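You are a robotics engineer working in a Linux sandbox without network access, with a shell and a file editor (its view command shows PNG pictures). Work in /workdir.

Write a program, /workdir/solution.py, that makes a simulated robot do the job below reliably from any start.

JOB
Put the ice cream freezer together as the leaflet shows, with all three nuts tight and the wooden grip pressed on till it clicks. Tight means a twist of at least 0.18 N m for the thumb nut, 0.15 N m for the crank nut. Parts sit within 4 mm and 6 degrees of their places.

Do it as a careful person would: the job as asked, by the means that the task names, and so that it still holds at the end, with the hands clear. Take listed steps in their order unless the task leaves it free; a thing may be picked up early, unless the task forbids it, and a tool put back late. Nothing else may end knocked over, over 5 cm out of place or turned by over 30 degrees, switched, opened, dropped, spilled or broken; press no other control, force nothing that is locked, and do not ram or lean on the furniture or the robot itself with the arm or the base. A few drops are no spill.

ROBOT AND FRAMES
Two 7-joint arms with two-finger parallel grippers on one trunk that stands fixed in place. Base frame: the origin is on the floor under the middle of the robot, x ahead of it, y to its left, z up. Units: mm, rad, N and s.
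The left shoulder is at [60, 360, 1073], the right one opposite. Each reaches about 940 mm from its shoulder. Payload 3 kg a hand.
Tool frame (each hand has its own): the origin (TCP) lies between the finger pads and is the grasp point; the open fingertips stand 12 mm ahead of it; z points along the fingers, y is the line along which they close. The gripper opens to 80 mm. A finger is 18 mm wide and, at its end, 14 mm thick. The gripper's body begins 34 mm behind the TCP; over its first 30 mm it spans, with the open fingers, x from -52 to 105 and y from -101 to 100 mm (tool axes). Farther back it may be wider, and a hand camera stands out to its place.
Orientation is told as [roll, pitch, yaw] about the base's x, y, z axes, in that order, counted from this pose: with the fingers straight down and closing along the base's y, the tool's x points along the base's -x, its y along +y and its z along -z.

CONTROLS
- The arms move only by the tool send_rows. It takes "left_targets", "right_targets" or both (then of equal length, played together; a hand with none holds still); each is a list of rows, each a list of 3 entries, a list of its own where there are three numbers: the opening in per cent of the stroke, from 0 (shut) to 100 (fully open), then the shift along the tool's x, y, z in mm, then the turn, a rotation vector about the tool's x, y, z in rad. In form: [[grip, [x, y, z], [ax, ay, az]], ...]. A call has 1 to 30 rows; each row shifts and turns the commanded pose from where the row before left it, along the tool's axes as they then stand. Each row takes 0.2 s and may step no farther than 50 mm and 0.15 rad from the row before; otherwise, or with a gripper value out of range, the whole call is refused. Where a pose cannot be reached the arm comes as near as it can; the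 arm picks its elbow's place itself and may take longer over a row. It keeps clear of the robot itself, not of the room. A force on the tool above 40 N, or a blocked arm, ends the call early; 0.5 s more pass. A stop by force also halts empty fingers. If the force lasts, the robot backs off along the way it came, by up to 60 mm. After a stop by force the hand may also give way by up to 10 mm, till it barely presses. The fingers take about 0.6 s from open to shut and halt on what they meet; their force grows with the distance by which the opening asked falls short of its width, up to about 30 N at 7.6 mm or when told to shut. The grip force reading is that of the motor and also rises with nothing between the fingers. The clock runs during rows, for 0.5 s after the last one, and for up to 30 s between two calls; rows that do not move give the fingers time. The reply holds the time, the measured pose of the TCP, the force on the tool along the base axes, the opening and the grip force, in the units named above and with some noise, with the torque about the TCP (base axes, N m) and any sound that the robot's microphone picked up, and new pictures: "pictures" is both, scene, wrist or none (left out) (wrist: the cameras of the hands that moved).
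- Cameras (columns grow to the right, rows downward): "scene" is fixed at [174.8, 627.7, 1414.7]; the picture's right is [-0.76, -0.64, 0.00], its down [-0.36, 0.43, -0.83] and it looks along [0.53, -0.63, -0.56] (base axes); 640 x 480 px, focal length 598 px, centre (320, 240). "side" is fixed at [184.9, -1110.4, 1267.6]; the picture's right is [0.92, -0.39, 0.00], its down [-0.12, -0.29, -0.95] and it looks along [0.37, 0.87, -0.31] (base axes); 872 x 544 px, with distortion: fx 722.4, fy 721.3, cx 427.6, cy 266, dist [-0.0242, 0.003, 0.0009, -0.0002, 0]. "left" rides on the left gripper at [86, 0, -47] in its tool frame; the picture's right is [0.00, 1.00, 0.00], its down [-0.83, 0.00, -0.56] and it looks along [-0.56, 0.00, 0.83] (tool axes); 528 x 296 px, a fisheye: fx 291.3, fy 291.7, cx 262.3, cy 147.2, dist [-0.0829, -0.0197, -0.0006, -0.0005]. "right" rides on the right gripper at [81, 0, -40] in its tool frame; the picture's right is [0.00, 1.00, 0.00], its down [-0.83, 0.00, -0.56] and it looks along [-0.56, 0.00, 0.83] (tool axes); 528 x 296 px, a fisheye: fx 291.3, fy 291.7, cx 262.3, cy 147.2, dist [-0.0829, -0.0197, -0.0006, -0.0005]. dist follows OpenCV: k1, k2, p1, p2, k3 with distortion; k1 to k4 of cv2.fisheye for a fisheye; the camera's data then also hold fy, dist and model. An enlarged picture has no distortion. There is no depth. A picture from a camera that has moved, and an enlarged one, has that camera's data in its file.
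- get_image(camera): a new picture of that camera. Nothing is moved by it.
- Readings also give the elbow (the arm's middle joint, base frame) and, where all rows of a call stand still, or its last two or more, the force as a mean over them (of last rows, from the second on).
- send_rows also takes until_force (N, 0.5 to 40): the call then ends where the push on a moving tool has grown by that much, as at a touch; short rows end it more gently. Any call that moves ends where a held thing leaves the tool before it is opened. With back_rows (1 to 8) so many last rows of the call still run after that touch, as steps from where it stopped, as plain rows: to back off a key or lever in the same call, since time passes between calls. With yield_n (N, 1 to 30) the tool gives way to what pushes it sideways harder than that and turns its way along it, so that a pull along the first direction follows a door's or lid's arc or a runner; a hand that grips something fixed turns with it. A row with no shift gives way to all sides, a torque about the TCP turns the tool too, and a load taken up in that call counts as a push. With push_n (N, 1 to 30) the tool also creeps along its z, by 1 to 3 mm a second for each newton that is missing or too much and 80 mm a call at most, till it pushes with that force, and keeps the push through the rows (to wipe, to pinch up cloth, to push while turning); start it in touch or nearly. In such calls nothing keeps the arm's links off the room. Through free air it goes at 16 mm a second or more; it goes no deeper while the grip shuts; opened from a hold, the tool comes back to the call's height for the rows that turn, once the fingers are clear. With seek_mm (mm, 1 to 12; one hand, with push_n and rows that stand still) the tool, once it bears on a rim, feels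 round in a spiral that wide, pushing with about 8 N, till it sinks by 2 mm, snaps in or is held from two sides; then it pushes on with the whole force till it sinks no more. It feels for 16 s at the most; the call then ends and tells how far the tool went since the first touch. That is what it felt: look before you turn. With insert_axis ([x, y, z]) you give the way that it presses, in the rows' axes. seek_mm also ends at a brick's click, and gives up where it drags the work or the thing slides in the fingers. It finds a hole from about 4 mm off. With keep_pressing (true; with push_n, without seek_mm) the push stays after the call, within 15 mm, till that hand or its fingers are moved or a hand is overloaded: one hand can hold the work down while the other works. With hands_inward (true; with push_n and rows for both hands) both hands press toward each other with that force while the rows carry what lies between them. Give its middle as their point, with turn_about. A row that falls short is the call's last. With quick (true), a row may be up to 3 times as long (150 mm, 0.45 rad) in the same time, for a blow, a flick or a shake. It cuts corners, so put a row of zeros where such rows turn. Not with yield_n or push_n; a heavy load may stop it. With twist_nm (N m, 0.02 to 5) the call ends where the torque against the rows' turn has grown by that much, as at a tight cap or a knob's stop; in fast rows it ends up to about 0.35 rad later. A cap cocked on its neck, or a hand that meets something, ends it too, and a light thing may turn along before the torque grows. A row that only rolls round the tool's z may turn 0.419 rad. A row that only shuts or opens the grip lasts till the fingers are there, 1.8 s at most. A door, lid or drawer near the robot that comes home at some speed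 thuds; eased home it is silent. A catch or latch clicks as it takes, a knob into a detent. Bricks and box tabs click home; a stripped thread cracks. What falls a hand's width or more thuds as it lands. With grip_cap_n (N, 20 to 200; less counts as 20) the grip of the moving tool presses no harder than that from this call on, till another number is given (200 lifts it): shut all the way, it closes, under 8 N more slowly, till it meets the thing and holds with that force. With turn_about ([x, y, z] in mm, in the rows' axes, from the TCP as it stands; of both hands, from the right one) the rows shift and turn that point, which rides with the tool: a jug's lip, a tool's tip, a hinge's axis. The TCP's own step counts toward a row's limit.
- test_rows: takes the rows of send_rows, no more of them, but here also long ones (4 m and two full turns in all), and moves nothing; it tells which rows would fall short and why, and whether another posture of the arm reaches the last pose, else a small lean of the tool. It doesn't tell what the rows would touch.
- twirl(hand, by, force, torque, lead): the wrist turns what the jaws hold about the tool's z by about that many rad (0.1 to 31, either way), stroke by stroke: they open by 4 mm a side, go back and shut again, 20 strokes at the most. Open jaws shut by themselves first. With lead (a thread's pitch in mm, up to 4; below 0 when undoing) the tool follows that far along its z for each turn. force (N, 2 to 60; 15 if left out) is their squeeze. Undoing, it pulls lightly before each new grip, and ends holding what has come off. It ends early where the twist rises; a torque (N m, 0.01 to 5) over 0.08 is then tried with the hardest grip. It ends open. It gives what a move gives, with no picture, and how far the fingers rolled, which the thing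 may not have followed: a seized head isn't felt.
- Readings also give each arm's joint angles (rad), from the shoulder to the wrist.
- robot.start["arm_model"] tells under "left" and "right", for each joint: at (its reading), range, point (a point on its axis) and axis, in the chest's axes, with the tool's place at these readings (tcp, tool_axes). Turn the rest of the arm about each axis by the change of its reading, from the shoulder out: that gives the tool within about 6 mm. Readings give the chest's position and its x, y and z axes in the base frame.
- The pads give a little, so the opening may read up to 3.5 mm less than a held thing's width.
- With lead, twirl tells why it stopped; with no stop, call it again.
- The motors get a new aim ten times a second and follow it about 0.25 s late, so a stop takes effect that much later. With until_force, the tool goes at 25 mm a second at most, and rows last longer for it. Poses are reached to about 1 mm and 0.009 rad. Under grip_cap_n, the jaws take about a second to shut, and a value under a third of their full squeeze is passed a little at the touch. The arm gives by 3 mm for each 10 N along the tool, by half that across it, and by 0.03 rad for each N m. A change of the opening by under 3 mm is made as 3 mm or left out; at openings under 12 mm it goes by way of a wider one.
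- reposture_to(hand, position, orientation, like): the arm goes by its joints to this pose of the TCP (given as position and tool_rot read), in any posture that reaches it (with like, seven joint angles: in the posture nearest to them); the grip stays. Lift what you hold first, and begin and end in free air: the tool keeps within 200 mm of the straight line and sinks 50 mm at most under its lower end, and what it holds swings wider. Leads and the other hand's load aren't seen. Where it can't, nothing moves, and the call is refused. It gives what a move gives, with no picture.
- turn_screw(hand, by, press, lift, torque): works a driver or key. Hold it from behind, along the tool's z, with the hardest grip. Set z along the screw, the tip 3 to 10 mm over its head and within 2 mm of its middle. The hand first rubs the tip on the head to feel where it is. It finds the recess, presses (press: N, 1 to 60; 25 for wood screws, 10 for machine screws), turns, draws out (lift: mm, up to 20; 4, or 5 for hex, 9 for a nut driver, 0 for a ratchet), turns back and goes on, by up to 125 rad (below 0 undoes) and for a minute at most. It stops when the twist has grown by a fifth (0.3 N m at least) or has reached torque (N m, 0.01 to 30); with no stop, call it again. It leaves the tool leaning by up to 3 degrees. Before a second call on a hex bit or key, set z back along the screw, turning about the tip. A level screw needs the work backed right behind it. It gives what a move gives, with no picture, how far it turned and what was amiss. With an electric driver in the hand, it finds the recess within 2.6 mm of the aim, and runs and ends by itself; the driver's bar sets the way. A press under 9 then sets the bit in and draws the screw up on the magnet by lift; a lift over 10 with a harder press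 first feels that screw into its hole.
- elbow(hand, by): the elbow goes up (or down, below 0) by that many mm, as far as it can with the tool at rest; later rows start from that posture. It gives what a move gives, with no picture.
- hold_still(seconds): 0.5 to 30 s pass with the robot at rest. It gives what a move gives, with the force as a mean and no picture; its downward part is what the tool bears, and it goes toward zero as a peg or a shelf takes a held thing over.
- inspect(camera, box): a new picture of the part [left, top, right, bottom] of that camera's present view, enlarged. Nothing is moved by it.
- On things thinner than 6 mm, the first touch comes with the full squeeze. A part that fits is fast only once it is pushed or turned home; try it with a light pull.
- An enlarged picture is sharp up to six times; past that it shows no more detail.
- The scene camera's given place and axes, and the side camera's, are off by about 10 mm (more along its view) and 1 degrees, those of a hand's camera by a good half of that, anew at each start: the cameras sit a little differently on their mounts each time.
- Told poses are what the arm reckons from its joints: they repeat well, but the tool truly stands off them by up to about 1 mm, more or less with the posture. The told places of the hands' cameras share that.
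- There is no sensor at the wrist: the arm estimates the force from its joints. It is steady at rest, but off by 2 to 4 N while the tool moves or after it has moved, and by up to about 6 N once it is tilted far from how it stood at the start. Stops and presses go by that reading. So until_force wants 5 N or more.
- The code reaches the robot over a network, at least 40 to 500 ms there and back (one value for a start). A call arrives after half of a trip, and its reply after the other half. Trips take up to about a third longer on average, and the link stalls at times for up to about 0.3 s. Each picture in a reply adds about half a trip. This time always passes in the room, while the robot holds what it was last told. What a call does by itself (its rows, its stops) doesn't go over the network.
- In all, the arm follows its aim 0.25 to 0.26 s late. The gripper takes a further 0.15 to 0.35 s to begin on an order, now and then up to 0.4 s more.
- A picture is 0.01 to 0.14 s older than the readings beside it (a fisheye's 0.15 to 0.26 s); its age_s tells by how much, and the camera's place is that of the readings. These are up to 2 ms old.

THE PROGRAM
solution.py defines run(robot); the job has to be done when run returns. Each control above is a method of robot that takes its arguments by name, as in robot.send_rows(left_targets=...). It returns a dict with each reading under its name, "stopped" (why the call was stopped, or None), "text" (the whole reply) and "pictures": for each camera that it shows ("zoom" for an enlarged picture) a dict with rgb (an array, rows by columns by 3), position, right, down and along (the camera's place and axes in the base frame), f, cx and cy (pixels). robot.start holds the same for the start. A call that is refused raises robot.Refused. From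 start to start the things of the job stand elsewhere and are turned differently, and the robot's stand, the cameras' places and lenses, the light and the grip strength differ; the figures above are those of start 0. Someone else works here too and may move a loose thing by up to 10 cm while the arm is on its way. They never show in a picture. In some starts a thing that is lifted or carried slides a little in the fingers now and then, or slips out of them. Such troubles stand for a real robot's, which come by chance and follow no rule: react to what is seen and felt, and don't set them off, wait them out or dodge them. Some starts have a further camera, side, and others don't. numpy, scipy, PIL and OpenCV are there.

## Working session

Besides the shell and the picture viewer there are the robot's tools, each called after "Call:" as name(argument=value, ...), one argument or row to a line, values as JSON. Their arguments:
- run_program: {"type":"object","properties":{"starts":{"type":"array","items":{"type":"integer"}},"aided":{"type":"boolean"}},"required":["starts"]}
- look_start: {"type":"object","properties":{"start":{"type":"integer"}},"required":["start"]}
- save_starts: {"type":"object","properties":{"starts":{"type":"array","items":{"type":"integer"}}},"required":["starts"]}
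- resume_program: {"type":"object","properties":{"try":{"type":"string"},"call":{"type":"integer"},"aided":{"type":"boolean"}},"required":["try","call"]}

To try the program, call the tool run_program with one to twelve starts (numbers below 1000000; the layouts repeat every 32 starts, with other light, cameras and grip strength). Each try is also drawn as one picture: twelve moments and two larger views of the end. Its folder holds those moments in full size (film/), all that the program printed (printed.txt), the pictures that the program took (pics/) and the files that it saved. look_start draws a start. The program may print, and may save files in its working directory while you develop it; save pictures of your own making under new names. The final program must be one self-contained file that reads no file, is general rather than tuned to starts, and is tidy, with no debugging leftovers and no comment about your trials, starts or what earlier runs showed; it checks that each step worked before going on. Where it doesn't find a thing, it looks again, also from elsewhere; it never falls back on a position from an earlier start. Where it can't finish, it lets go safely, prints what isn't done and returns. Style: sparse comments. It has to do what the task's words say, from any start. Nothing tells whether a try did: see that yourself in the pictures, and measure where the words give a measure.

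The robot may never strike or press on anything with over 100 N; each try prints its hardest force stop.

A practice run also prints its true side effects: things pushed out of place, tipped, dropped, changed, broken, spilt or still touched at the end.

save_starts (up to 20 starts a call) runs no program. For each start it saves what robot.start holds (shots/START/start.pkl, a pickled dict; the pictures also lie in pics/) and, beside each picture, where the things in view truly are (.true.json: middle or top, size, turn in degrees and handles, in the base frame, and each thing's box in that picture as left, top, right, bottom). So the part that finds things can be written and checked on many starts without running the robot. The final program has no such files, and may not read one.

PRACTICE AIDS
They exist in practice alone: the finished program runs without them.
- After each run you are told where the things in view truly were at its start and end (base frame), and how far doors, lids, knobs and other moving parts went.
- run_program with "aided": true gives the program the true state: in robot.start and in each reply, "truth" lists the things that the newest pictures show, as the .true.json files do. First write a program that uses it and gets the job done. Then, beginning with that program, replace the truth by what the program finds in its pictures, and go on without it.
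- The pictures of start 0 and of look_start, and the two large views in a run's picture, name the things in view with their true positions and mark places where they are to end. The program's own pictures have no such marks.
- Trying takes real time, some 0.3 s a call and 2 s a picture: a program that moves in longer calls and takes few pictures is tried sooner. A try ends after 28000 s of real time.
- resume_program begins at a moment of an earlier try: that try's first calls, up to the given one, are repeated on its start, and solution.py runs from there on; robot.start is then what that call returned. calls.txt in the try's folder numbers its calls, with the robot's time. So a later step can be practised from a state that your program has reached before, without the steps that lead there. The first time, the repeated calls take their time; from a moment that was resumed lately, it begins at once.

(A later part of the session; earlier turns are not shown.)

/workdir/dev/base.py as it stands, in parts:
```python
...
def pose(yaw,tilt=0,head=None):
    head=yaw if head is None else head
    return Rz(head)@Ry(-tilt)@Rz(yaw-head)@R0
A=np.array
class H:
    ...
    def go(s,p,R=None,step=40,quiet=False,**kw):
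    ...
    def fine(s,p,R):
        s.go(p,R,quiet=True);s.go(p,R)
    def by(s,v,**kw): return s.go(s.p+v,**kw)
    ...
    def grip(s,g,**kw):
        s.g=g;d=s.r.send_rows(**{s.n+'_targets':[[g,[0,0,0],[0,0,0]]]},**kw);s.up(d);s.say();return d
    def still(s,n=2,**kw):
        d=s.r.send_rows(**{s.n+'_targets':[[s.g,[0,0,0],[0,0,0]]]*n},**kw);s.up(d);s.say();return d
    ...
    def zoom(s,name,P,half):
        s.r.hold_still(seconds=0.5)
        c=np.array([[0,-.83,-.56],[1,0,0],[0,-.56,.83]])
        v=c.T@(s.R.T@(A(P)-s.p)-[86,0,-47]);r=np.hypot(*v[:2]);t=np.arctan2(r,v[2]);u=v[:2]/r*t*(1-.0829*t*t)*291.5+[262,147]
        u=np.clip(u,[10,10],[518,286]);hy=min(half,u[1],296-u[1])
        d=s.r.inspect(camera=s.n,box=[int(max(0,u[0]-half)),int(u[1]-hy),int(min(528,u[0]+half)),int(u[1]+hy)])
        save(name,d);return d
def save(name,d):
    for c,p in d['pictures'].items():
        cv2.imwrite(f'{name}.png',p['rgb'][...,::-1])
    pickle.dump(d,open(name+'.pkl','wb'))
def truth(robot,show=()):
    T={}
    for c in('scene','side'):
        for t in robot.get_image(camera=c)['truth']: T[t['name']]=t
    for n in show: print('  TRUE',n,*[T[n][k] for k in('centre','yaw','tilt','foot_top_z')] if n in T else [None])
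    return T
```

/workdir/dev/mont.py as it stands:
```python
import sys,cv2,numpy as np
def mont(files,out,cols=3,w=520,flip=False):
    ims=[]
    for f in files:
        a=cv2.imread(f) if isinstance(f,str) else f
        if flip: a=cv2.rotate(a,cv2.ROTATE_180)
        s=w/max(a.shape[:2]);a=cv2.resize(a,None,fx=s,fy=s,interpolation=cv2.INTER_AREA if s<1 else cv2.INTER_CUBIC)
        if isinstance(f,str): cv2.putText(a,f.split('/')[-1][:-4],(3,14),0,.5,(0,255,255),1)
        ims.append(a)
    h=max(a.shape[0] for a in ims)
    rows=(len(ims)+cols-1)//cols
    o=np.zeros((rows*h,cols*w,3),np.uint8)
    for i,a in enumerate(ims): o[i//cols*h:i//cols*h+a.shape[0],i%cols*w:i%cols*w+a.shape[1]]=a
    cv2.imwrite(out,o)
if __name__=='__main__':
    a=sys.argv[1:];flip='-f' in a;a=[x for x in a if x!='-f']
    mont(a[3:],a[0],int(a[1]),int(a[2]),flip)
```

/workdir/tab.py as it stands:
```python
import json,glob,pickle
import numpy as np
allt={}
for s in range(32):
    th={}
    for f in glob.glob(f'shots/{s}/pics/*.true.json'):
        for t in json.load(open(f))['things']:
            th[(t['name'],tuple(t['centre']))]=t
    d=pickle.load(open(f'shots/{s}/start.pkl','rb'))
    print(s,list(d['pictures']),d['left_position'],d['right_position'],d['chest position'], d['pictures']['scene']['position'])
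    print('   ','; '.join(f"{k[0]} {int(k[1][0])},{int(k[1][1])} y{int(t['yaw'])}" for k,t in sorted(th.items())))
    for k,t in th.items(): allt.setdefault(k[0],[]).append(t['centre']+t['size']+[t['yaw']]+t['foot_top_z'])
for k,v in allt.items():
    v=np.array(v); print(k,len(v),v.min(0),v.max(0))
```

View /tmp/m1.png

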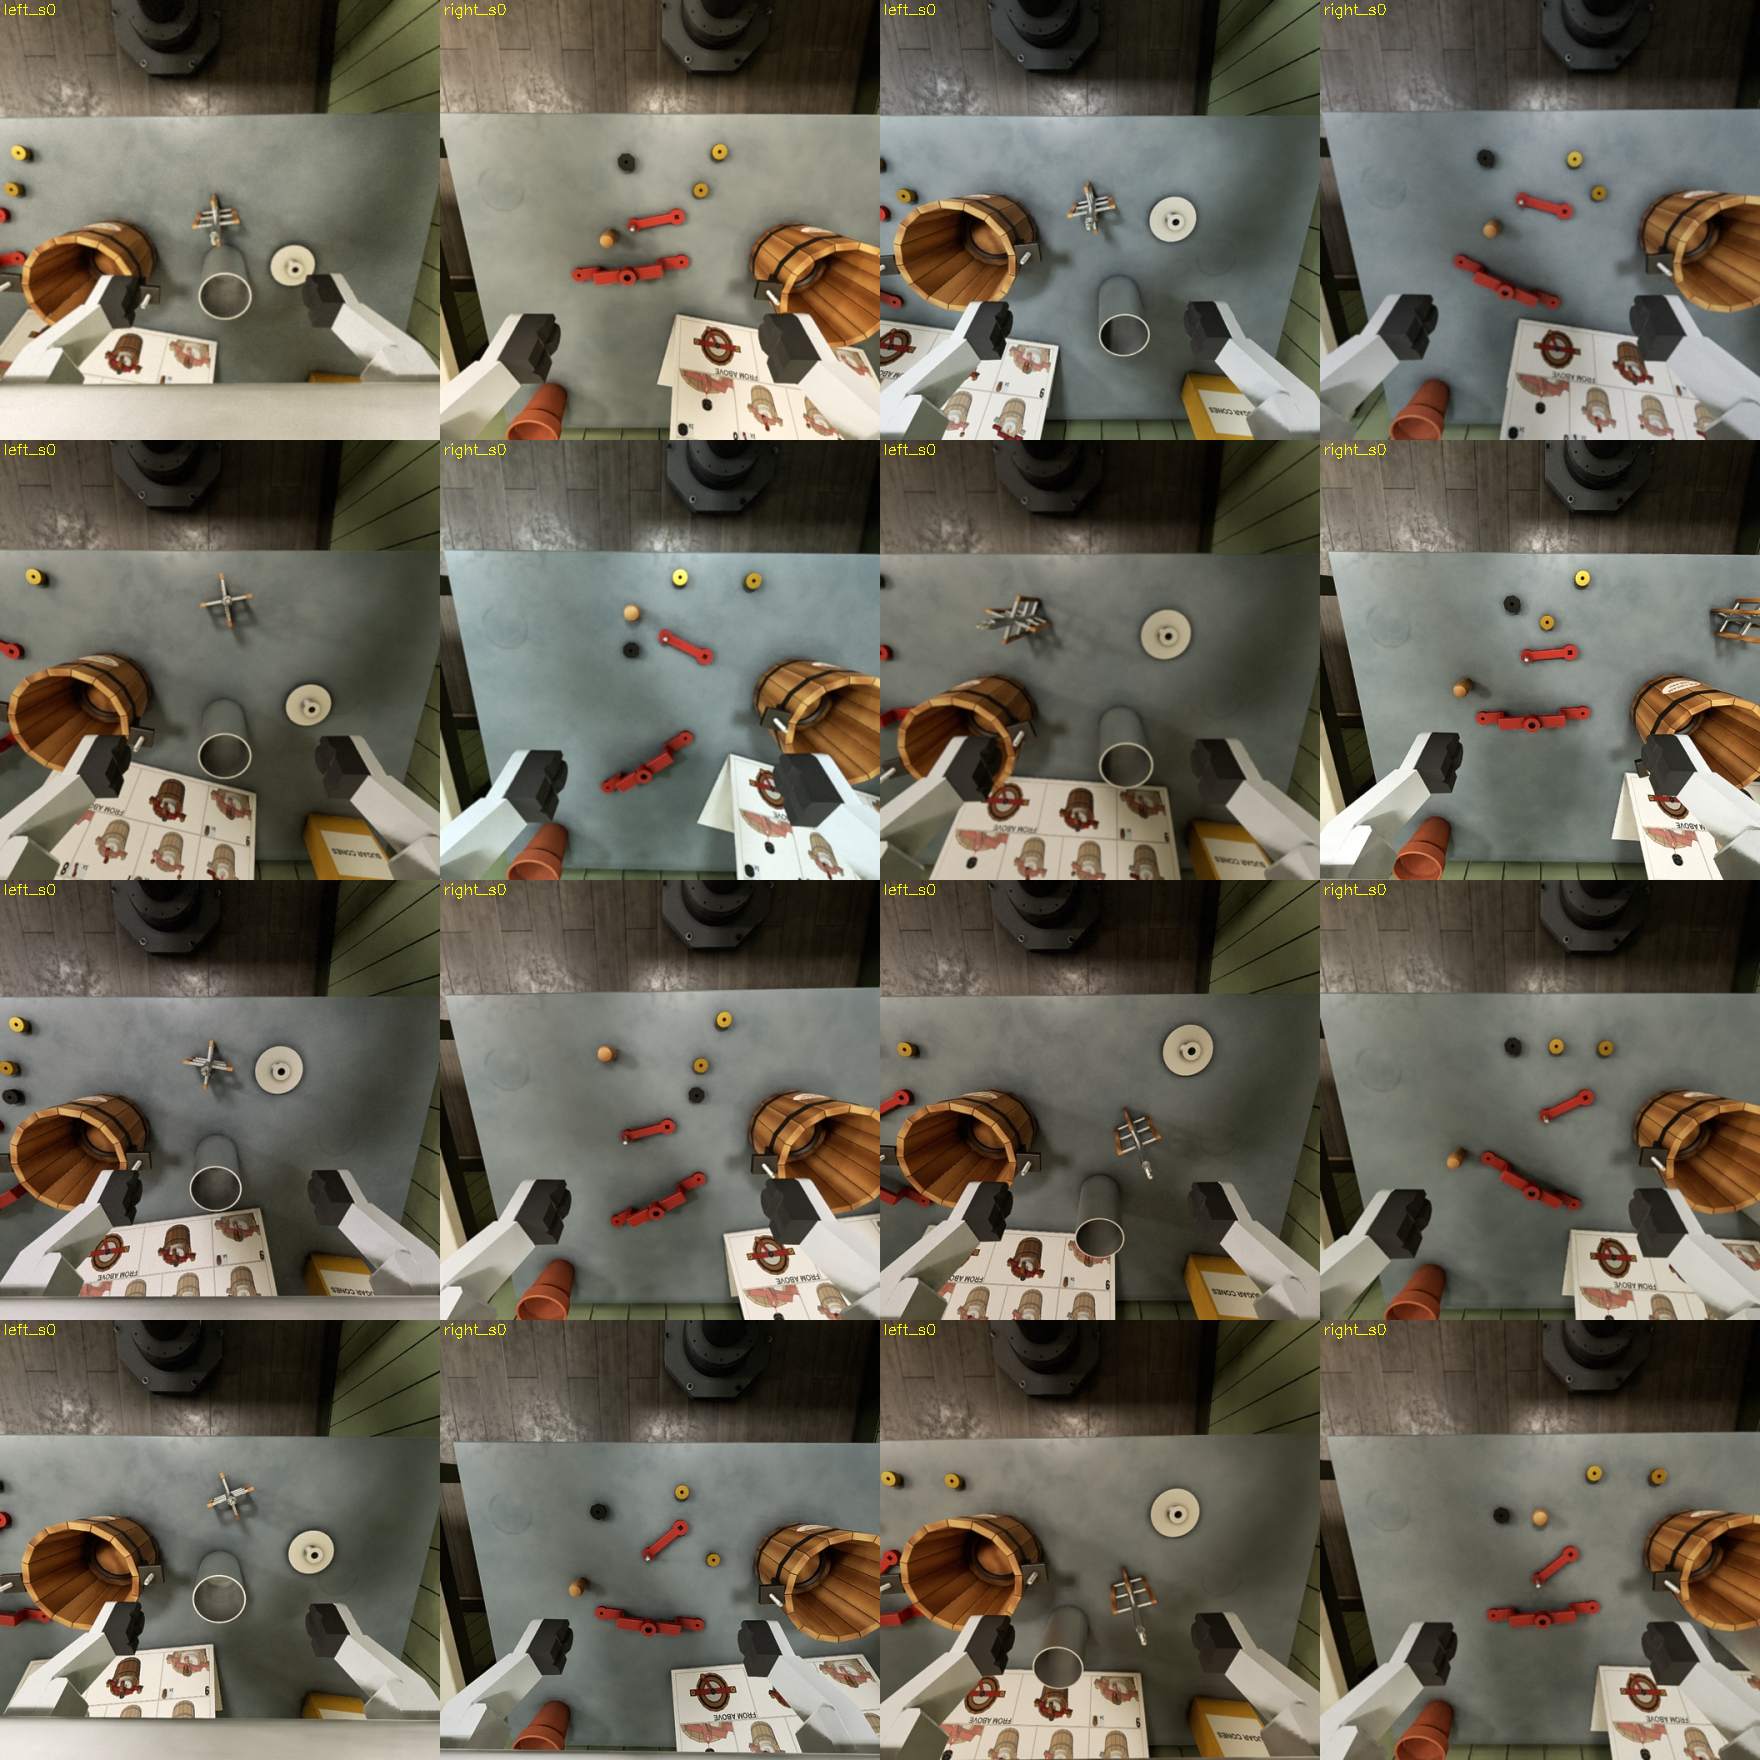

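View /tmp/m2.png

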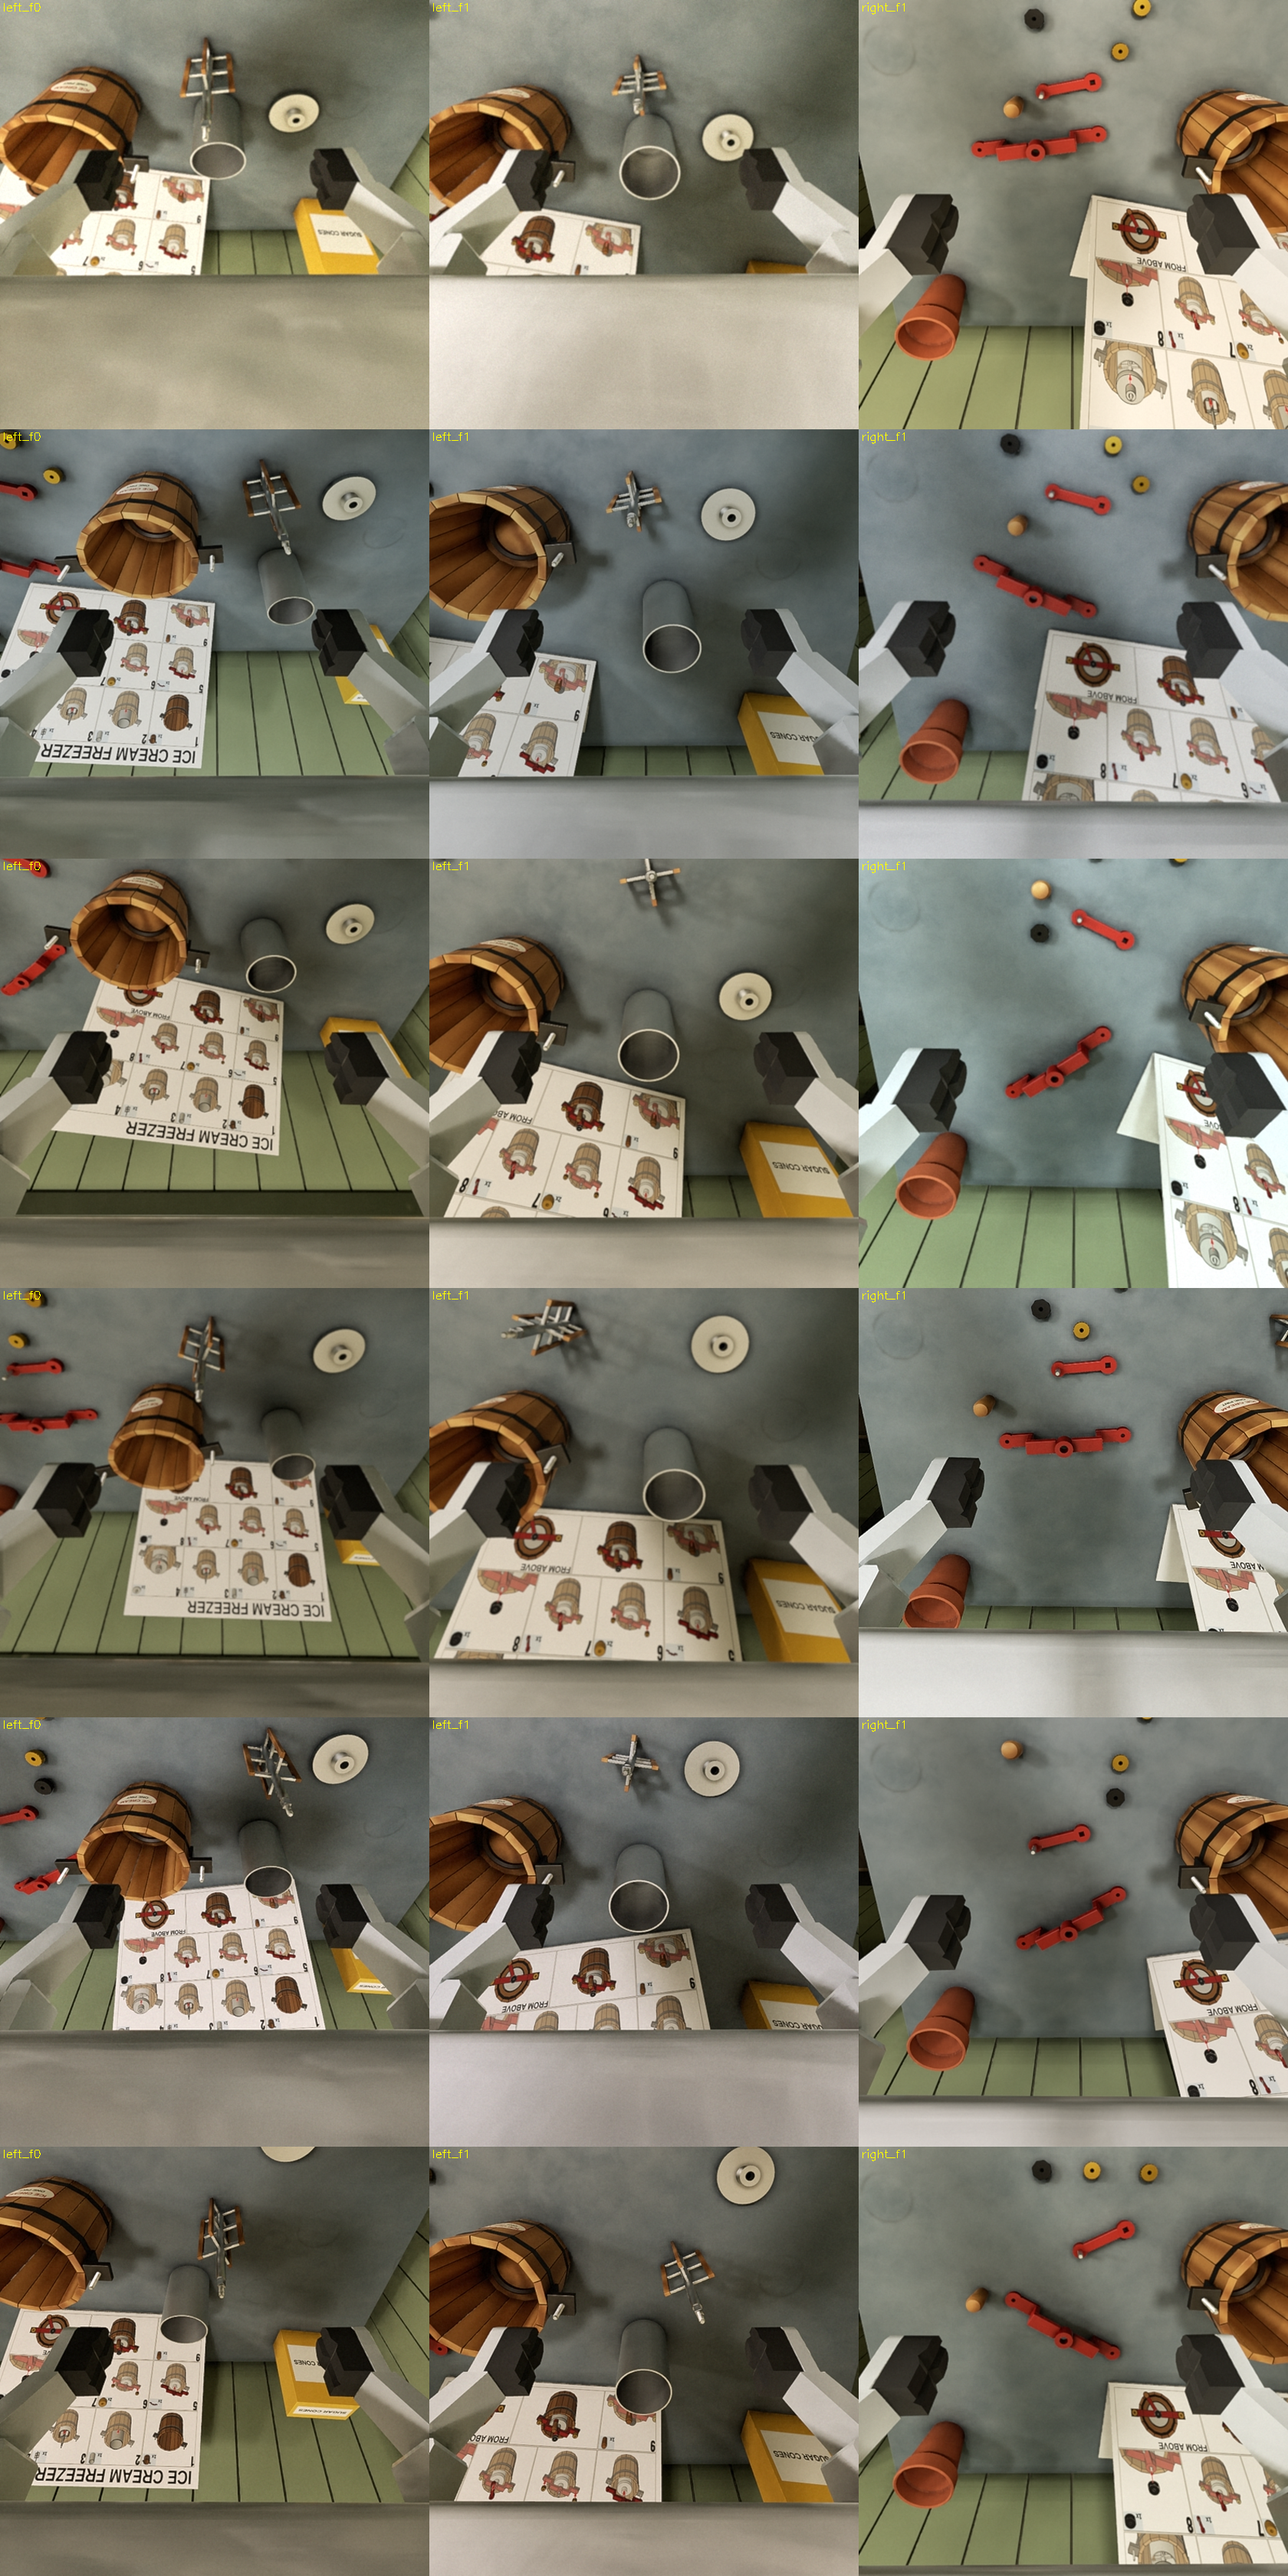

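```bash
cd /workdir; tail -5 runs/011_start0/calls.txt | cut -c1-200; grep -n "^17[0-5]" runs/011_start0/calls.txt | cut -c1-200; tail -8 runs/013_start0/printed.txt | cut -c1-250; sed -n '/^def run/,$p' runs/013_start0/solution.py; sed -n '/^def run/,$p' runs/011_start0/solution.py; tail -3 runs/013_start0/calls.txt | cut -c1-200; python3 -c "
import json
d=json.load(open('shots/0/pics/000_scene.true.json'))
for t in (d if isinstance(d,list) else d.get('things',d)): print(t)
"; python3 tab.py | head -40
```

```text
169 230.7 s get_image
170 232.3 s send_rows
171 233.7 s send_rows
172 233.7 s get_image
173 233.8 s get_image
170:170 232.3 s send_rows
171:171 233.7 s send_rows
172:172 233.7 s get_image
173:173 233.8 s get_image
r 286.1 [696.2, -101.5, 899.5] [0.002, 0.002, 1.874] F [-1.9, -0.9, -1.7] M [0.01, -0.12, 0.12] o 25.2 29.9  []
  TRUE thumb nut [696.0, -101.0, 890.0] 48.0 0 [882.0, 898.0]
r 287.3 [696.2, -101.4, 899.5] [0.002, 0.002, 1.866] F [-1.6, -0.5, -1.9] M [0.01, -0.13, -0.07] o 33.3 0.1  []
r 288.1 [696.0, -101.6, 899.2] [-0.005, -0.002, 1.85] F [-0.4, -0.3, -2.1] M [-0.02, -0.01, -0.06] o 33.3 0.2  []
r 294.8 [696.2, -101.3, 899.5] [-0.002, -0.003, 1.346] F [-0.7, 0.1, -2.3] M [0.02, -0.09, -0.09] o 39.6 0.2  ['fingers rolled: 0.506', 'strokes: 1']
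  TRUE thumb nut [696.0, -101.0, 890.0] 48.0 0 [882.0, 898.0]
r 300.7 [696.5, -101.6, 899.5] [0.0, -0.004, 0.85] F [-1.1, -0.9, -1.9] M [-0.05, -0.16, 0.02] o 39.6 0.0  ['fingers rolled: 0.506', 'strokes: 1']
  TRUE thumb nut [697.0, -101.0, 890.0] 48.0 0 [882.0, 898.0]
def run(robot):
    L=H(robot,'left');R=H(robot,'right')
    tub=A([699,1.3,0]);ty=np.radians(-91.3);u=A([np.cos(ty),np.sin(ty),0])
    s=tub+102*u;o=42;R.g=o
    R.go(s+[0,0,899.3],pose(ty+np.pi+1.0))
    for k in range(5):
        d=robot.send_rows(right_targets=[[0,Z,Z]]+[[0,Z,[0,0,.4]]]*5+[[o,Z,Z]]+[[o,Z,[0,0,-.4]]]*5)
    R.up(d);nuts(robot);R.grip(0)
    for k in range(7):
        R.call('send_rows',right_targets=[[0,Z,[0,0,.1]]]*2);nuts(robot)
    R.still(3);R.grip(o)
    R.go(R.p,pose(ty+np.pi+0.8))
    for tw in(.15,.25,.35,.5):
        print('tw',tw);R.grip(0);R.call('send_rows',right_targets=[[0,Z,[0,0,.03]]]*10,twist_nm=tw);nuts(robot);R.grip(o)
    R.go(R.p,pose(ty+np.pi+0.3))
    R.call('twirl',hand='right',by=0.5,torque=0.3);nuts(robot)
    R.call('twirl',hand='right',by=0.5,torque=0.6);nuts(robot)
def run(robot):
    L=H(robot,'left');R=H(robot,'right')
    tub=A([699,1.3,0]);ty=np.radians(-91.3);u=A([np.cos(ty),np.sin(ty),0])
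    L.g=60;Rl=pose(ty)
    L.go(tub-104*u+[0,0,1000],Rl);L.fine(tub-104*u+[0,0,930],Rl);L.go(tub-104*u+[0,0,878],Rl,until_force=8);L.grip(0)
    s=tub+102*u;o=42
    R.grip(o);R.go(s+[0,0,904.5],pose(ty+np.pi+1.0));R.go(s+[0,0,904.5],pose(ty+np.pi+1.0))
    for k in range(26):
        R.g=0
        d=R.call('send_rows',right_targets=[[0,Z,Z]]+[[0,[0,0,0],[0,0,.4]]]*5,twist_nm=0.2)
        if d['stopped']:
            print(d['text']);break
        d=robot.send_rows(right_targets=[[o,Z,Z],[o,[0,0,.32],Z]]+[[o,Z,[0,0,-.4]]]*5)
        if k%4==0: nuts(robot)
    R.still(4);nuts(robot);R.grip(o);R.still(4)
    truth(robot,['bridge','freezer tub','dasher'])
217 294.9 s get_image
218 300.7 s twirl
219 300.8 s get_image
{'name': 'freezer tub', 'centre': [783.0, 31.0, 820.0], 'size': [234.0, 168.0, 161.0], 'yaw': -91.0, 'tilt': 0, 'foot_top_z': [740.0, 901.0], 'box': [221, 190, 332, 317]}
{'name': 'cream can', 'centre': [790.0, 232.0, 799.0], 'size': [82.0, 82.0, 118.0], 'yaw': -93.0, 'tilt': 0, 'foot_top_z': [740.0, 858.0], 'handles': [[750.0, 234.0, 850.0]], 'box': [154, 274, 219, 367]}
{'name': 'dasher', 'centre': [628.0, 168.0, 831.0], 'size': [72.0, 72.0, 182.0], 'yaw': -90.0, 'tilt': 0, 'foot_top_z': [740.0, 922.0], 'handles': [[628.0, 168.0, 870.0]], 'box': [274, 278, 314, 388]}
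{'name': 'can lid', 'centre': [793.0, 349.0, 754.0], 'size': [90.0, 90.0, 28.0], 'yaw': -67.0, 'tilt': 0, 'foot_top_z': [740.0, 768.0], 'handles': [[793.0, 349.0, 760.0]], 'box': [96, 364, 160, 415]}
{'name': 'bridge', 'centre': [799.0, -265.0, 761.0], 'size': [232.0, 30.0, 42.0], 'yaw': -90.0, 'tilt': 0, 'foot_top_z': [740.0, 782.0], 'box': [337, 194, 408, 245]}
{'name': 'crank arm', 'centre': [748.0, -231.0, 759.0], 'size': [106.0, 27.0, 38.0], 'yaw': -89.0, 'tilt': 0, 'foot_top_z': [740.0, 778.0], 'box': [366, 211, 402, 248]}
{'name': 'thumb nut', 'centre': [616.0, -165.0, 748.0], 'size': [26.0, 26.0, 16.0], 'yaw': 25.0, 'tilt': 0, 'foot_top_z': [740.0, 756.0], 'box': [415, 265, 430, 279]}
{'name': 'thumb nut', 'centre': [580.0, -217.0, 748.0], 'size': [26.0, 26.0, 16.0], 'yaw': -18.0, 'tilt': 0, 'foot_top_z': [740.0, 756.0], 'box': [447, 260, 462, 273]}
{'name': 'crank nut', 'centre': [610.0, -341.0, 748.0], 'size': [30.0, 30.0, 16.0], 'yaw': 4.0, 'tilt': 0, 'foot_top_z': [740.0, 756.0], 'box': [465, 227, 481, 239]}
{'name': 'wooden grip', 'centre': [682.0, -305.0, 762.0], 'size': [27.0, 27.0, 44.0], 'yaw': -26.0, 'tilt': 0, 'foot_top_z': [740.0, 784.0], 'box': [426, 212, 440, 235]}
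0 ['scene', 'right', 'left', 'side'] [636.7, 114.3, 1057.4] [514.0, -359.1, 1043.6] [0.1, 0.1, 1073.0] [ 174.8  627.7 1414.7]
    bridge 799,-265 y-90; can lid 793,349 y-67; crank arm 748,-231 y-89; crank nut 610,-341 y4; cream can 790,232 y-93; dasher 628,168 y-90; freezer tub 783,31 y-91; thumb nut 580,-217 y-18; thumb nut 616,-165 y25; wooden grip 682,-305 y-26
1 ['scene', 'right', 'left', 'side'] [601.6, 232.3, 1048.0] [477.4, -243.8, 1086.0] [-0.1, -0.0, 1073.0] [-199.1 -594.4 2230.1]
    bridge 818,-289 y-82; can lid 822,373 y-94; crank arm 720,-238 y-78; crank nut 615,-288 y2; cream can 821,234 y-83; dasher 709,221 y-83; freezer tub 797,20 y-96; thumb nut 597,-130 y-18; thumb nut 662,-159 y-26; wooden grip 749,-322 y-2
2 ['scene', 'right', 'left', 'side'] [524.7, 238.2, 1105.3] [560.4, -238.9, 1111.1] [0.0, 0.1, 1073.0] [  72.2 -884.1 1566.9]
    bridge 850,-297 y-108; can lid 727,412 y-69; crank arm 690,-200 y-76; crank nut 629,-194 y3; cream can 807,243 y-95; dasher 641,251 y-97; freezer tub 768,4 y-84; thumb nut 616,-121 y-29; thumb nut 619,-65 y-11; wooden grip 615,-296 y6
3 ['scene', 'right', 'left', 'side'] [633.4, 177.3, 1079.3] [561.0, -298.7, 1102.5] [-0.1, -0.0, 1073.0] [1033.  -407.2 1690.9]
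    bridge 856,-276 y-79; can lid 807,396 y-112; crank arm 770,-254 y-115; crank nut 650,-223 y37; cream can 842,259 y-96; dasher 631,144 y-51; freezer tub 816,35 y-95; thumb nut 575,-121 y-10; thumb nut 640,-146 y27; wooden grip 643,-290 y-12
4 ['scene', 'right', 'left', 'side'] [577.7, 135.1, 1080.6] [488.2, -236.8, 1114.9] [-0.1, -0.0, 1072.9] [ 552.9 -638.4 1538.8]
    bridge 857,-296 y-116; can lid 720,369 y-99; crank arm 698,-224 y-106; crank nut 614,-324 y29; cream can 886,270 y-84; dasher 683,218 y-78; freezer tub 744,31 y-85; thumb nut 616,-171 y-21; thumb nut 674,-126 y-11; wooden grip 737,-317 y14
5 ['scene', 'right', 'left', 'side'] [649.7, 182.3, 1032.7] [467.0, -315.8, 1120.7] [0.1, 0.1, 1073.0] [ 661.4 -700.2 1528.4]
    bridge 849,-250 y-97; can lid 842,410 y-98; crank arm 715,-189 y-106; crank nut 574,-271 y-15; cream can 857,270 y-102; dasher 614,174 y-98; freezer tub 781,19 y-101; thumb nut 605,-177 y-31; thumb nut 676,-302 y30; wooden grip 630,-356 y-14
6 ['scene', 'right', 'left', 'side'] [571.9, 186.5, 1124.2] [535.0, -336.4, 1087.0] [-0.0, -0.1, 1073.1] [  457.6 -1336.9  1913. ]
    bridge 839,-300 y-90; can lid 721,396 y-67; crank arm 686,-244 y-75; crank nut 623,-332 y27; cream can 802,240 y-98; dasher 648,167 y-91; freezer tub 803,5 y-83; thumb nut 587,-72 y14; thumb nut 602,-201 y26; wooden grip 763,-390 y12
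7 ['scene', 'right', 'left', 'side'] [523.7, 111.7, 1117.7] [501.7, -333.3, 1079.6] [0.1, 0.2, 1073.0] [ 556.7 -578.4 1614.9]
    bridge 846,-260 y-97; can lid 790,360 y-105; crank arm 724,-248 y-106; crank nut 652,-314 y-8; cream can 825,201 y-92; dasher 678,262 y-88; freezer tub 787,-1 y-88; thumb nut 616,-181 y-27; thumb nut 718,-160 y-13; wooden grip 657,-364 y6
8 ['scene', 'right', 'left', 'side'] [648.7, 142.9, 1132.2] [599.3, -341.8, 1081.6] [-0.1, 0.1, 1073.1] [ 956.5 -593.2 1558.6]
    bridge 944,-265 y-53; can lid 818,403 y-70; crank arm 694,-192 y-116; crank nut 701,-290 y-1; cream can 851,235 y-101; dasher 618,235 y-79; freezer tub 787,17 y-102; thumb nut 577,-206 y34; thumb nut 581,-85 y-5; wooden grip 635,-283 y-23
9 ['scene', 'right', 'left', 'side'] [572.7, 150.5, 1116.7] [508.4, -293.5, 1082.8] [-0.1, -0.1, 1072.9] [ 824.6 -526.9 1702.6]
    bridge 811,-283 y-79; can lid 824,398 y-66; crank arm 735,-201 y-95; crank nut 606,-217 y23; cream can 879,221 y-108; dasher 671,233 y-93; freezer tub 779,18 y-95; thumb nut 635,-65 y-2; thumb nut 660,-151 y-11; wooden grip 690,-312 y-2
10 ['scene', 'right', 'left', 'side'] [549.8, 100.2, 1104.5] [568.2, -389.3, 1085.3] [0.1, 0.1, 1072.9] [1082.7 -533.1 1548.3]
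    bridge 870,-277 y-89; can lid 663,339 y-79; crank arm 778,-224 y-73; crank nut 673,-319 y5; cream can 856,269 y-93; dasher 713,217 y-81; freezer tub 762,16 y-78; thumb nut 638,-244 y-36; thumb nut 718,-210 y13; wooden grip 610,-353 y28
11 ['scene', 'right', 'left', 'side'] [526.2, 124.6, 1109.4] [559.6, -314.4, 1117.3] [0.0, -0.1, 1073.1] [ 139.5  605.6 1405.9]
    bridge 843,-250 y-86; can lid 673,346 y-98; crank arm 712,-219 y-84; crank nut 622,-286 y-35; cream can 860,269 y-82; dasher 642,105 y-112; freezer tub 825,23 y-72; thumb nut 578,-165 y-29; thumb nut 653,-224 y8; wooden grip 776,-380 y-32
12 ['scene', 'right', 'left', 'side'] [663.9, 142.7, 1077.2] [578.9, -305.9, 1104.3] [-0.1, 0.2, 1072.8] [ 407.  -739.7 1913.9]
    bridge 826,-255 y-85; can lid 834,336 y-99; crank arm 755,-200 y-76; crank nut 591,-267 y0; cream can 829,202 y-98; dasher 637,181 y-88; freezer tub 824,10 y-101; thumb nut 617,-101 y20; thumb nut 639,-229 y-13; wooden grip 735,-312 y7
13 ['scene', 'right', 'left', 'side'] [590.9, 135.7, 1099.4] [475.4, -233.4, 1040.4] [0.0, 0.1, 1073.0] [ 819.3 -650.3 1591.5]
    bridge 870,-286 y-73; can lid 818,351 y-96; crank arm 728,-197 y-78; crank nut 697,-285 y-12; cream can 782,227 y-85; dasher 626,199 y-83; freezer tub 771,14 y-97; thumb nut 598,-79 y-4; thumb nut 617,-247 y-24; wooden grip 780,-363 y26
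14 ['scene', 'right', 'left', 'side'] [573.0, 132.0, 1083.8] [561.7, -266.2, 1037.1] [-0.0, 0.1, 1072.9] [ 662.6 -705.7 1436.4]
    bridge 947,-247 y-59; can lid 665,336 y-105; crank arm 786,-261 y-75; crank nut 715,-169 y-38; cream can 839,220 y-87; dasher 647,210 y-99; freezer tub 783,9 y-89; thumb nut 584,-127 y-11; thumb nut 660,-164 y39; wooden grip 638,-325 y-28
15 ['scene', 'right', 'left', 'side'] [619.4, 245.9, 1038.4] [569.7, -375.6, 1097.6] [0.1, 0.0, 1072.9] [1113.  -433.4 1564.8]
    bridge 918,-258 y-55; can lid 620,371 y-80; crank arm 711,-216 y-100; crank nut 652,-357 y9; cream can 845,242 y-108; dasher 607,152 y-83; freezer tub 772,28 y-79; thumb nut 577,-165 y15; thumb nut 580,-62 y-19; wooden grip 803,-365 y-19
16 ['scene', 'right', 'left', 'side'] [563.1, 212.0, 1073.7] [498.3, -265.3, 1030.7] [0.1, -0.1, 1073.1] [1068.7 -908.9 1659. ]
    bridge 817,-264 y-74; can lid 715,389 y-73; crank arm 691,-247 y-100; crank nut 620,-319 y20; cream can 858,278 y-62; dasher 652,148 y-78; freezer tub 816,3 y-93; thumb nut 592,-164 y30; thumb nut 653,-42 y-8; wooden grip 720,-341 y21
17 ['scene', 'right', 'left', 'side'] [508.6, 168.3, 1125.6] [473.8, -250.0, 1095.9] [-0.0, 0.0, 1072.9] [ 752.8 -620.5 1558.1]
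    bridge 837,-277 y-77; can lid 643,349 y-94; crank arm 698,-183 y-98; crank nut 643,-335 y-19; cream can 878,265 y-114; dasher 702,230 y-76; freezer tub 758,33 y-96; thumb nut 640,-197 y28; thumb nut 752,-238 y23; wooden grip 742,-309 y-30
18 ['scene', 'right', 'left', 'side'] [507.7, 206.1, 1069.0] [445.8, -297.6, 1063.1] [-0.1, -0.0, 1072.9] [ 478.7 -587.9 1648.4]
    bridge 829,-284 y-76; can lid 839,395 y-57; crank arm 699,-200 y-78; crank nut 650,-355 y3; cream can 816,241 y-109; dasher 683,265 y-77; freezer tub 793,20 y-108; thumb nut 582,-69 y16; thumb nut 637,-249 y-18; wooden grip 721,-376 y-6
19 ['scene', 'right', 'left', 'side'] [669.6, 182.9, 1129.7] [515.9, -314.9, 1088.8] [0.0, -0.0, 1073.1] [ 502.8 -788.6 1866.8]
    bridge 940,-268 y-64; can lid 677,373 y-71; crank arm 723,-246 y-103; crank nut 616,-326 y-5; cream can 844,277 y-79; dasher 697,254 y-104; freezer tub 757,21 y-102; thumb nut 653,-203 y19; thumb nut 677,-146 y-37; wooden grip 596,-260 y10
```

```bash
cd /workdir; cat dev/base.py > solution.py; cat >> solution.py <<'EOF'
Z=[0,0,0]
def run(robot):
    L=H(robot,'left');R=H(robot,'right')
    L.grip(60);L.by([0,0,120]);L.go([600,330,1050],pose(0));R.by([0,0,120])
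    R.g=100
    for k,y in enumerate([1.17,1.17-np.pi/2]):
        R.go([620,-330,1000],pose(y));R.still()
        c=robot.start['pictures'].get('side')
        ax=A([[.92,-.39,0],[-.12,-.29,-.95],[.37,.87,-.31]]);v=ax@(R.p+[0,0,110]-[184.9,-1110.4,1267.6]);u=v[:2]/v[2]*722+[427,266]
        save(f'hand{k}',robot.inspect(camera='side',box=[int(u[0]-130),int(u[1]-130),int(u[0]+130),int(u[1]+130)]))
        print(R.d['right_joint angles'])
    T=truth(robot,['crank arm','dasher','bridge','crank nut','wooden grip','freezer tub'])
    a=np.radians(T['crank arm']['yaw']);u=A([np.cos(a),np.sin(a),0]);hub=A(T['crank arm']['centre'])-39*u;hub[2]=740
    R.g=50;Q=pose(a+np.pi)
    R.fine(hub+25*u+[0,0,70],Q);R.zoom('cr_hover',hub+30*u,110);R.go(hub+25*u+[0,0,13.5],Q,until_force=8);R.grip(0);R.by([0,0,240])
    R.zoom('cr_held',R.p,110)
    c=A(T['dasher']['centre']);c[2]=0;b=np.radians(T['dasher']['yaw']);b+=np.pi/2*np.round((np.radians(-150)-b)/(np.pi/2));u=A([np.cos(b),np.sin(b),0]);Q=pose(b+np.pi)
    R.fine(c+25*u+[0,0,965],Q);R.zoom('cr_over',c+[0,0,940],110)
    R.go(c+25*u+[0,0,928],Q,until_force=7);R.still();R.zoom('cr_down',c+[0,0,940],110)
    truth(robot,['crank arm','dasher'])
EOF
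```

```text
(no output)
```

Call:
resume_program(
  try="011_start0",
  call=173,
  aided=true,
)

```text
start 0: the program ran to its end; ended at 270 s after 31 calls; force stops 0; side effects: ic crank is still touched; picture: runs/015_start0/film.png
truly, at the start (base frame, mm): freezer tub middle [783.0, 31.0, 820.0], turned -91.0 degrees; cream can middle [790.0, 232.0, 799.0], turned -93.0 degrees; dasher middle [628.0, 168.0, 831.0], turned -90.0 degrees; can lid middle [793.0, 349.0, 754.0], turned -67.0 degrees; bridge middle [799.0, -265.0, 761.0], turned -90.0 degrees; crank arm middle [748.0, -231.0, 759.0], turned -89.0 degrees; thumb nut middle [616.0, -165.0, 748.0], turned 25.0 degrees; thumb nut middle [580.0, -217.0, 748.0], turned -18.0 degrees; crank nut middle [610.0, -341.0, 748.0], turned 4.0 degrees; wooden grip middle [682.0, -305.0, 762.0], turned -26.0 degrees
truly, at the end (base frame, mm): freezer tub middle [699.0, 1.0, 820.0], turned -91.0 degrees; cream can middle [698.0, 2.0, 819.0], turned -93.0 degrees; dasher middle [698.0, 2.0, 854.0], turned -90.0 degrees; can lid middle [698.0, 2.0, 884.0], turned -68.0 degrees; bridge middle [698.0, 2.0, 896.0], turned -92.0 degrees; crank arm middle [658.0, 2.0, 936.0], turned -180.0 degrees; thumb nut middle [616.0, -165.0, 748.0], turned 25.0 degrees; thumb nut middle [697.0, -101.0, 892.0], turned -27.0 degrees; crank nut middle [610.0, -341.0, 748.0], turned 4.0 degrees; wooden grip middle [682.0, -305.0, 762.0], turned -26.0 degrees; leaflet middle [1049.0, 109.0, 873.0], turned -90.0 degrees
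l 235.1 [701.3, 105.3, 877.8] [-0.002, 0.004, -1.593] F [-0.1, -1.3, 1.7] M [0.11, 0.02, 0.08] o 48.0 0.0  []
l 236.4 [700.8, 105.3, 998.1] [0.0, 0.004, -1.593] F [-0.6, -2.0, 1.1] M [0.25, 0.01, 0.09] o 48.0 0.1  []
l 239.4 [600.6, 329.9, 1049.3] [0.0, 0.0, -0.002] F [-1.7, -1.9, 0.4] M [0.26, -0.12, 0.11] o 48.0 0.1  []
r 240.6 [696.6, -101.3, 1019.7] [0.002, -0.001, 1.341] F [-1.3, -1.3, -2.2] M [0.12, -0.2, -0.05] o 33.6 0.0  []
r 242.8 [620.8, -329.9, 1000.8] [-0.002, 0.0, 1.173] F [-0.1, -0.8, -1.5] M [0.12, -0.03, 0.02] o 79.8 0.1  []
r 243.8 [620.7, -330.0, 1000.4] [-0.002, 0.002, 1.173] F [-0.1, -1.0, -1.5] M [0.17, -0.05, 0.0] o 79.8 0.0  []
[-0.005, 0.119, 0.061, 2.112, -0.01, 0.911, -1.112]
r 246.9 [620.1, -329.8, 1000.4] [0.004, 0.002, -0.401] F [-0.4, -1.9, -1.9] M [-0.02, -0.02, -0.14] o 79.8 0.1  []
r 247.9 [620.1, -329.8, 1000.4] [0.004, 0.002, -0.401] F [-0.4, -1.9, -1.9] M [-0.02, -0.02, -0.14] o 79.8 0.0  []
[0.073, 0.117, -0.021, 2.112, 0.009, 0.913, 0.449]
  TRUE crank arm [748.0, -231.0, 759.0] -89.0 0 [740.0, 778.0]
  TRUE dasher [698.0, 2.0, 854.0] -90.0 0 [763.0, 945.0]
  TRUE bridge [698.0, 2.0, 896.0] -92.0 0 [875.0, 917.0]
  TRUE crank nut [610.0, -341.0, 748.0] 4.0 0 [740.0, 756.0]
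  TRUE wooden grip [682.0, -305.0, 762.0] -26.0 0 [740.0, 784.0]
  TRUE freezer tub [699.0, 1.0, 820.0] -91.0 0 [740.0, 901.0]
r 252.8 [747.5, -216.9, 809.6] [-0.004, -0.004, 1.586] F [-0.8, -0.3, -1.6] M [-0.07, -0.17, -0.13] o 39.9 0.1  []
r 256.8 [747.6, -217.3, 753.3] [-0.004, -0.004, 1.586] F [-0.6, 0.1, -1.2] M [-0.15, -0.17, -0.03] o 39.9 0.0  []
r 258.0 [747.0, -216.7, 753.3] [0.002, 0.0, 1.591] F [-0.7, -0.2, -1.6] M [-0.1, -0.11, -0.09] o 15.3 29.4  []
r 259.8 [747.0, -216.8, 993.2] [0.004, 0.0, 1.591] F [0.6, -0.5, -3.1] M [-0.08, 0.07, -0.08] o 15.3 29.8  []
r 264.7 [673.0, 1.9, 964.9] [0.0, 0.007, -0.004] F [-0.7, -0.6, -2.1] M [0.02, -0.16, -0.02] o 15.3 29.9  []
r 268.0 [673.5, 1.9, 931.0] [0.0, -0.012, -0.003] F [-1.4, -0.7, 3.0] M [-0.15, -0.28, 0.05] o 15.3 29.9  []
r 269.0 [673.5, 1.9, 931.0] [0.0, -0.012, -0.003] F [-1.6, -0.7, 3.2] M [-0.12, -0.3, 0.04] o 15.3 30.6  []
  TRUE crank arm [658.0, 2.0, 936.0] -180.0 1 [917.0, 956.0]
  TRUE dasher [698.0, 2.0, 854.0] -90.0 0 [763.0, 945.0]
```

```bash
cd /workdir/runs/015_start0; python3 ../../dev/mont.py /tmp/m1.png 3 640 hand0.png hand1.png cr_hover.png cr_held.png cr_over.png cr_down.png; tail -2 calls.txt
```

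```text
203 270.2 s get_image
204 270.3 s get_image
```

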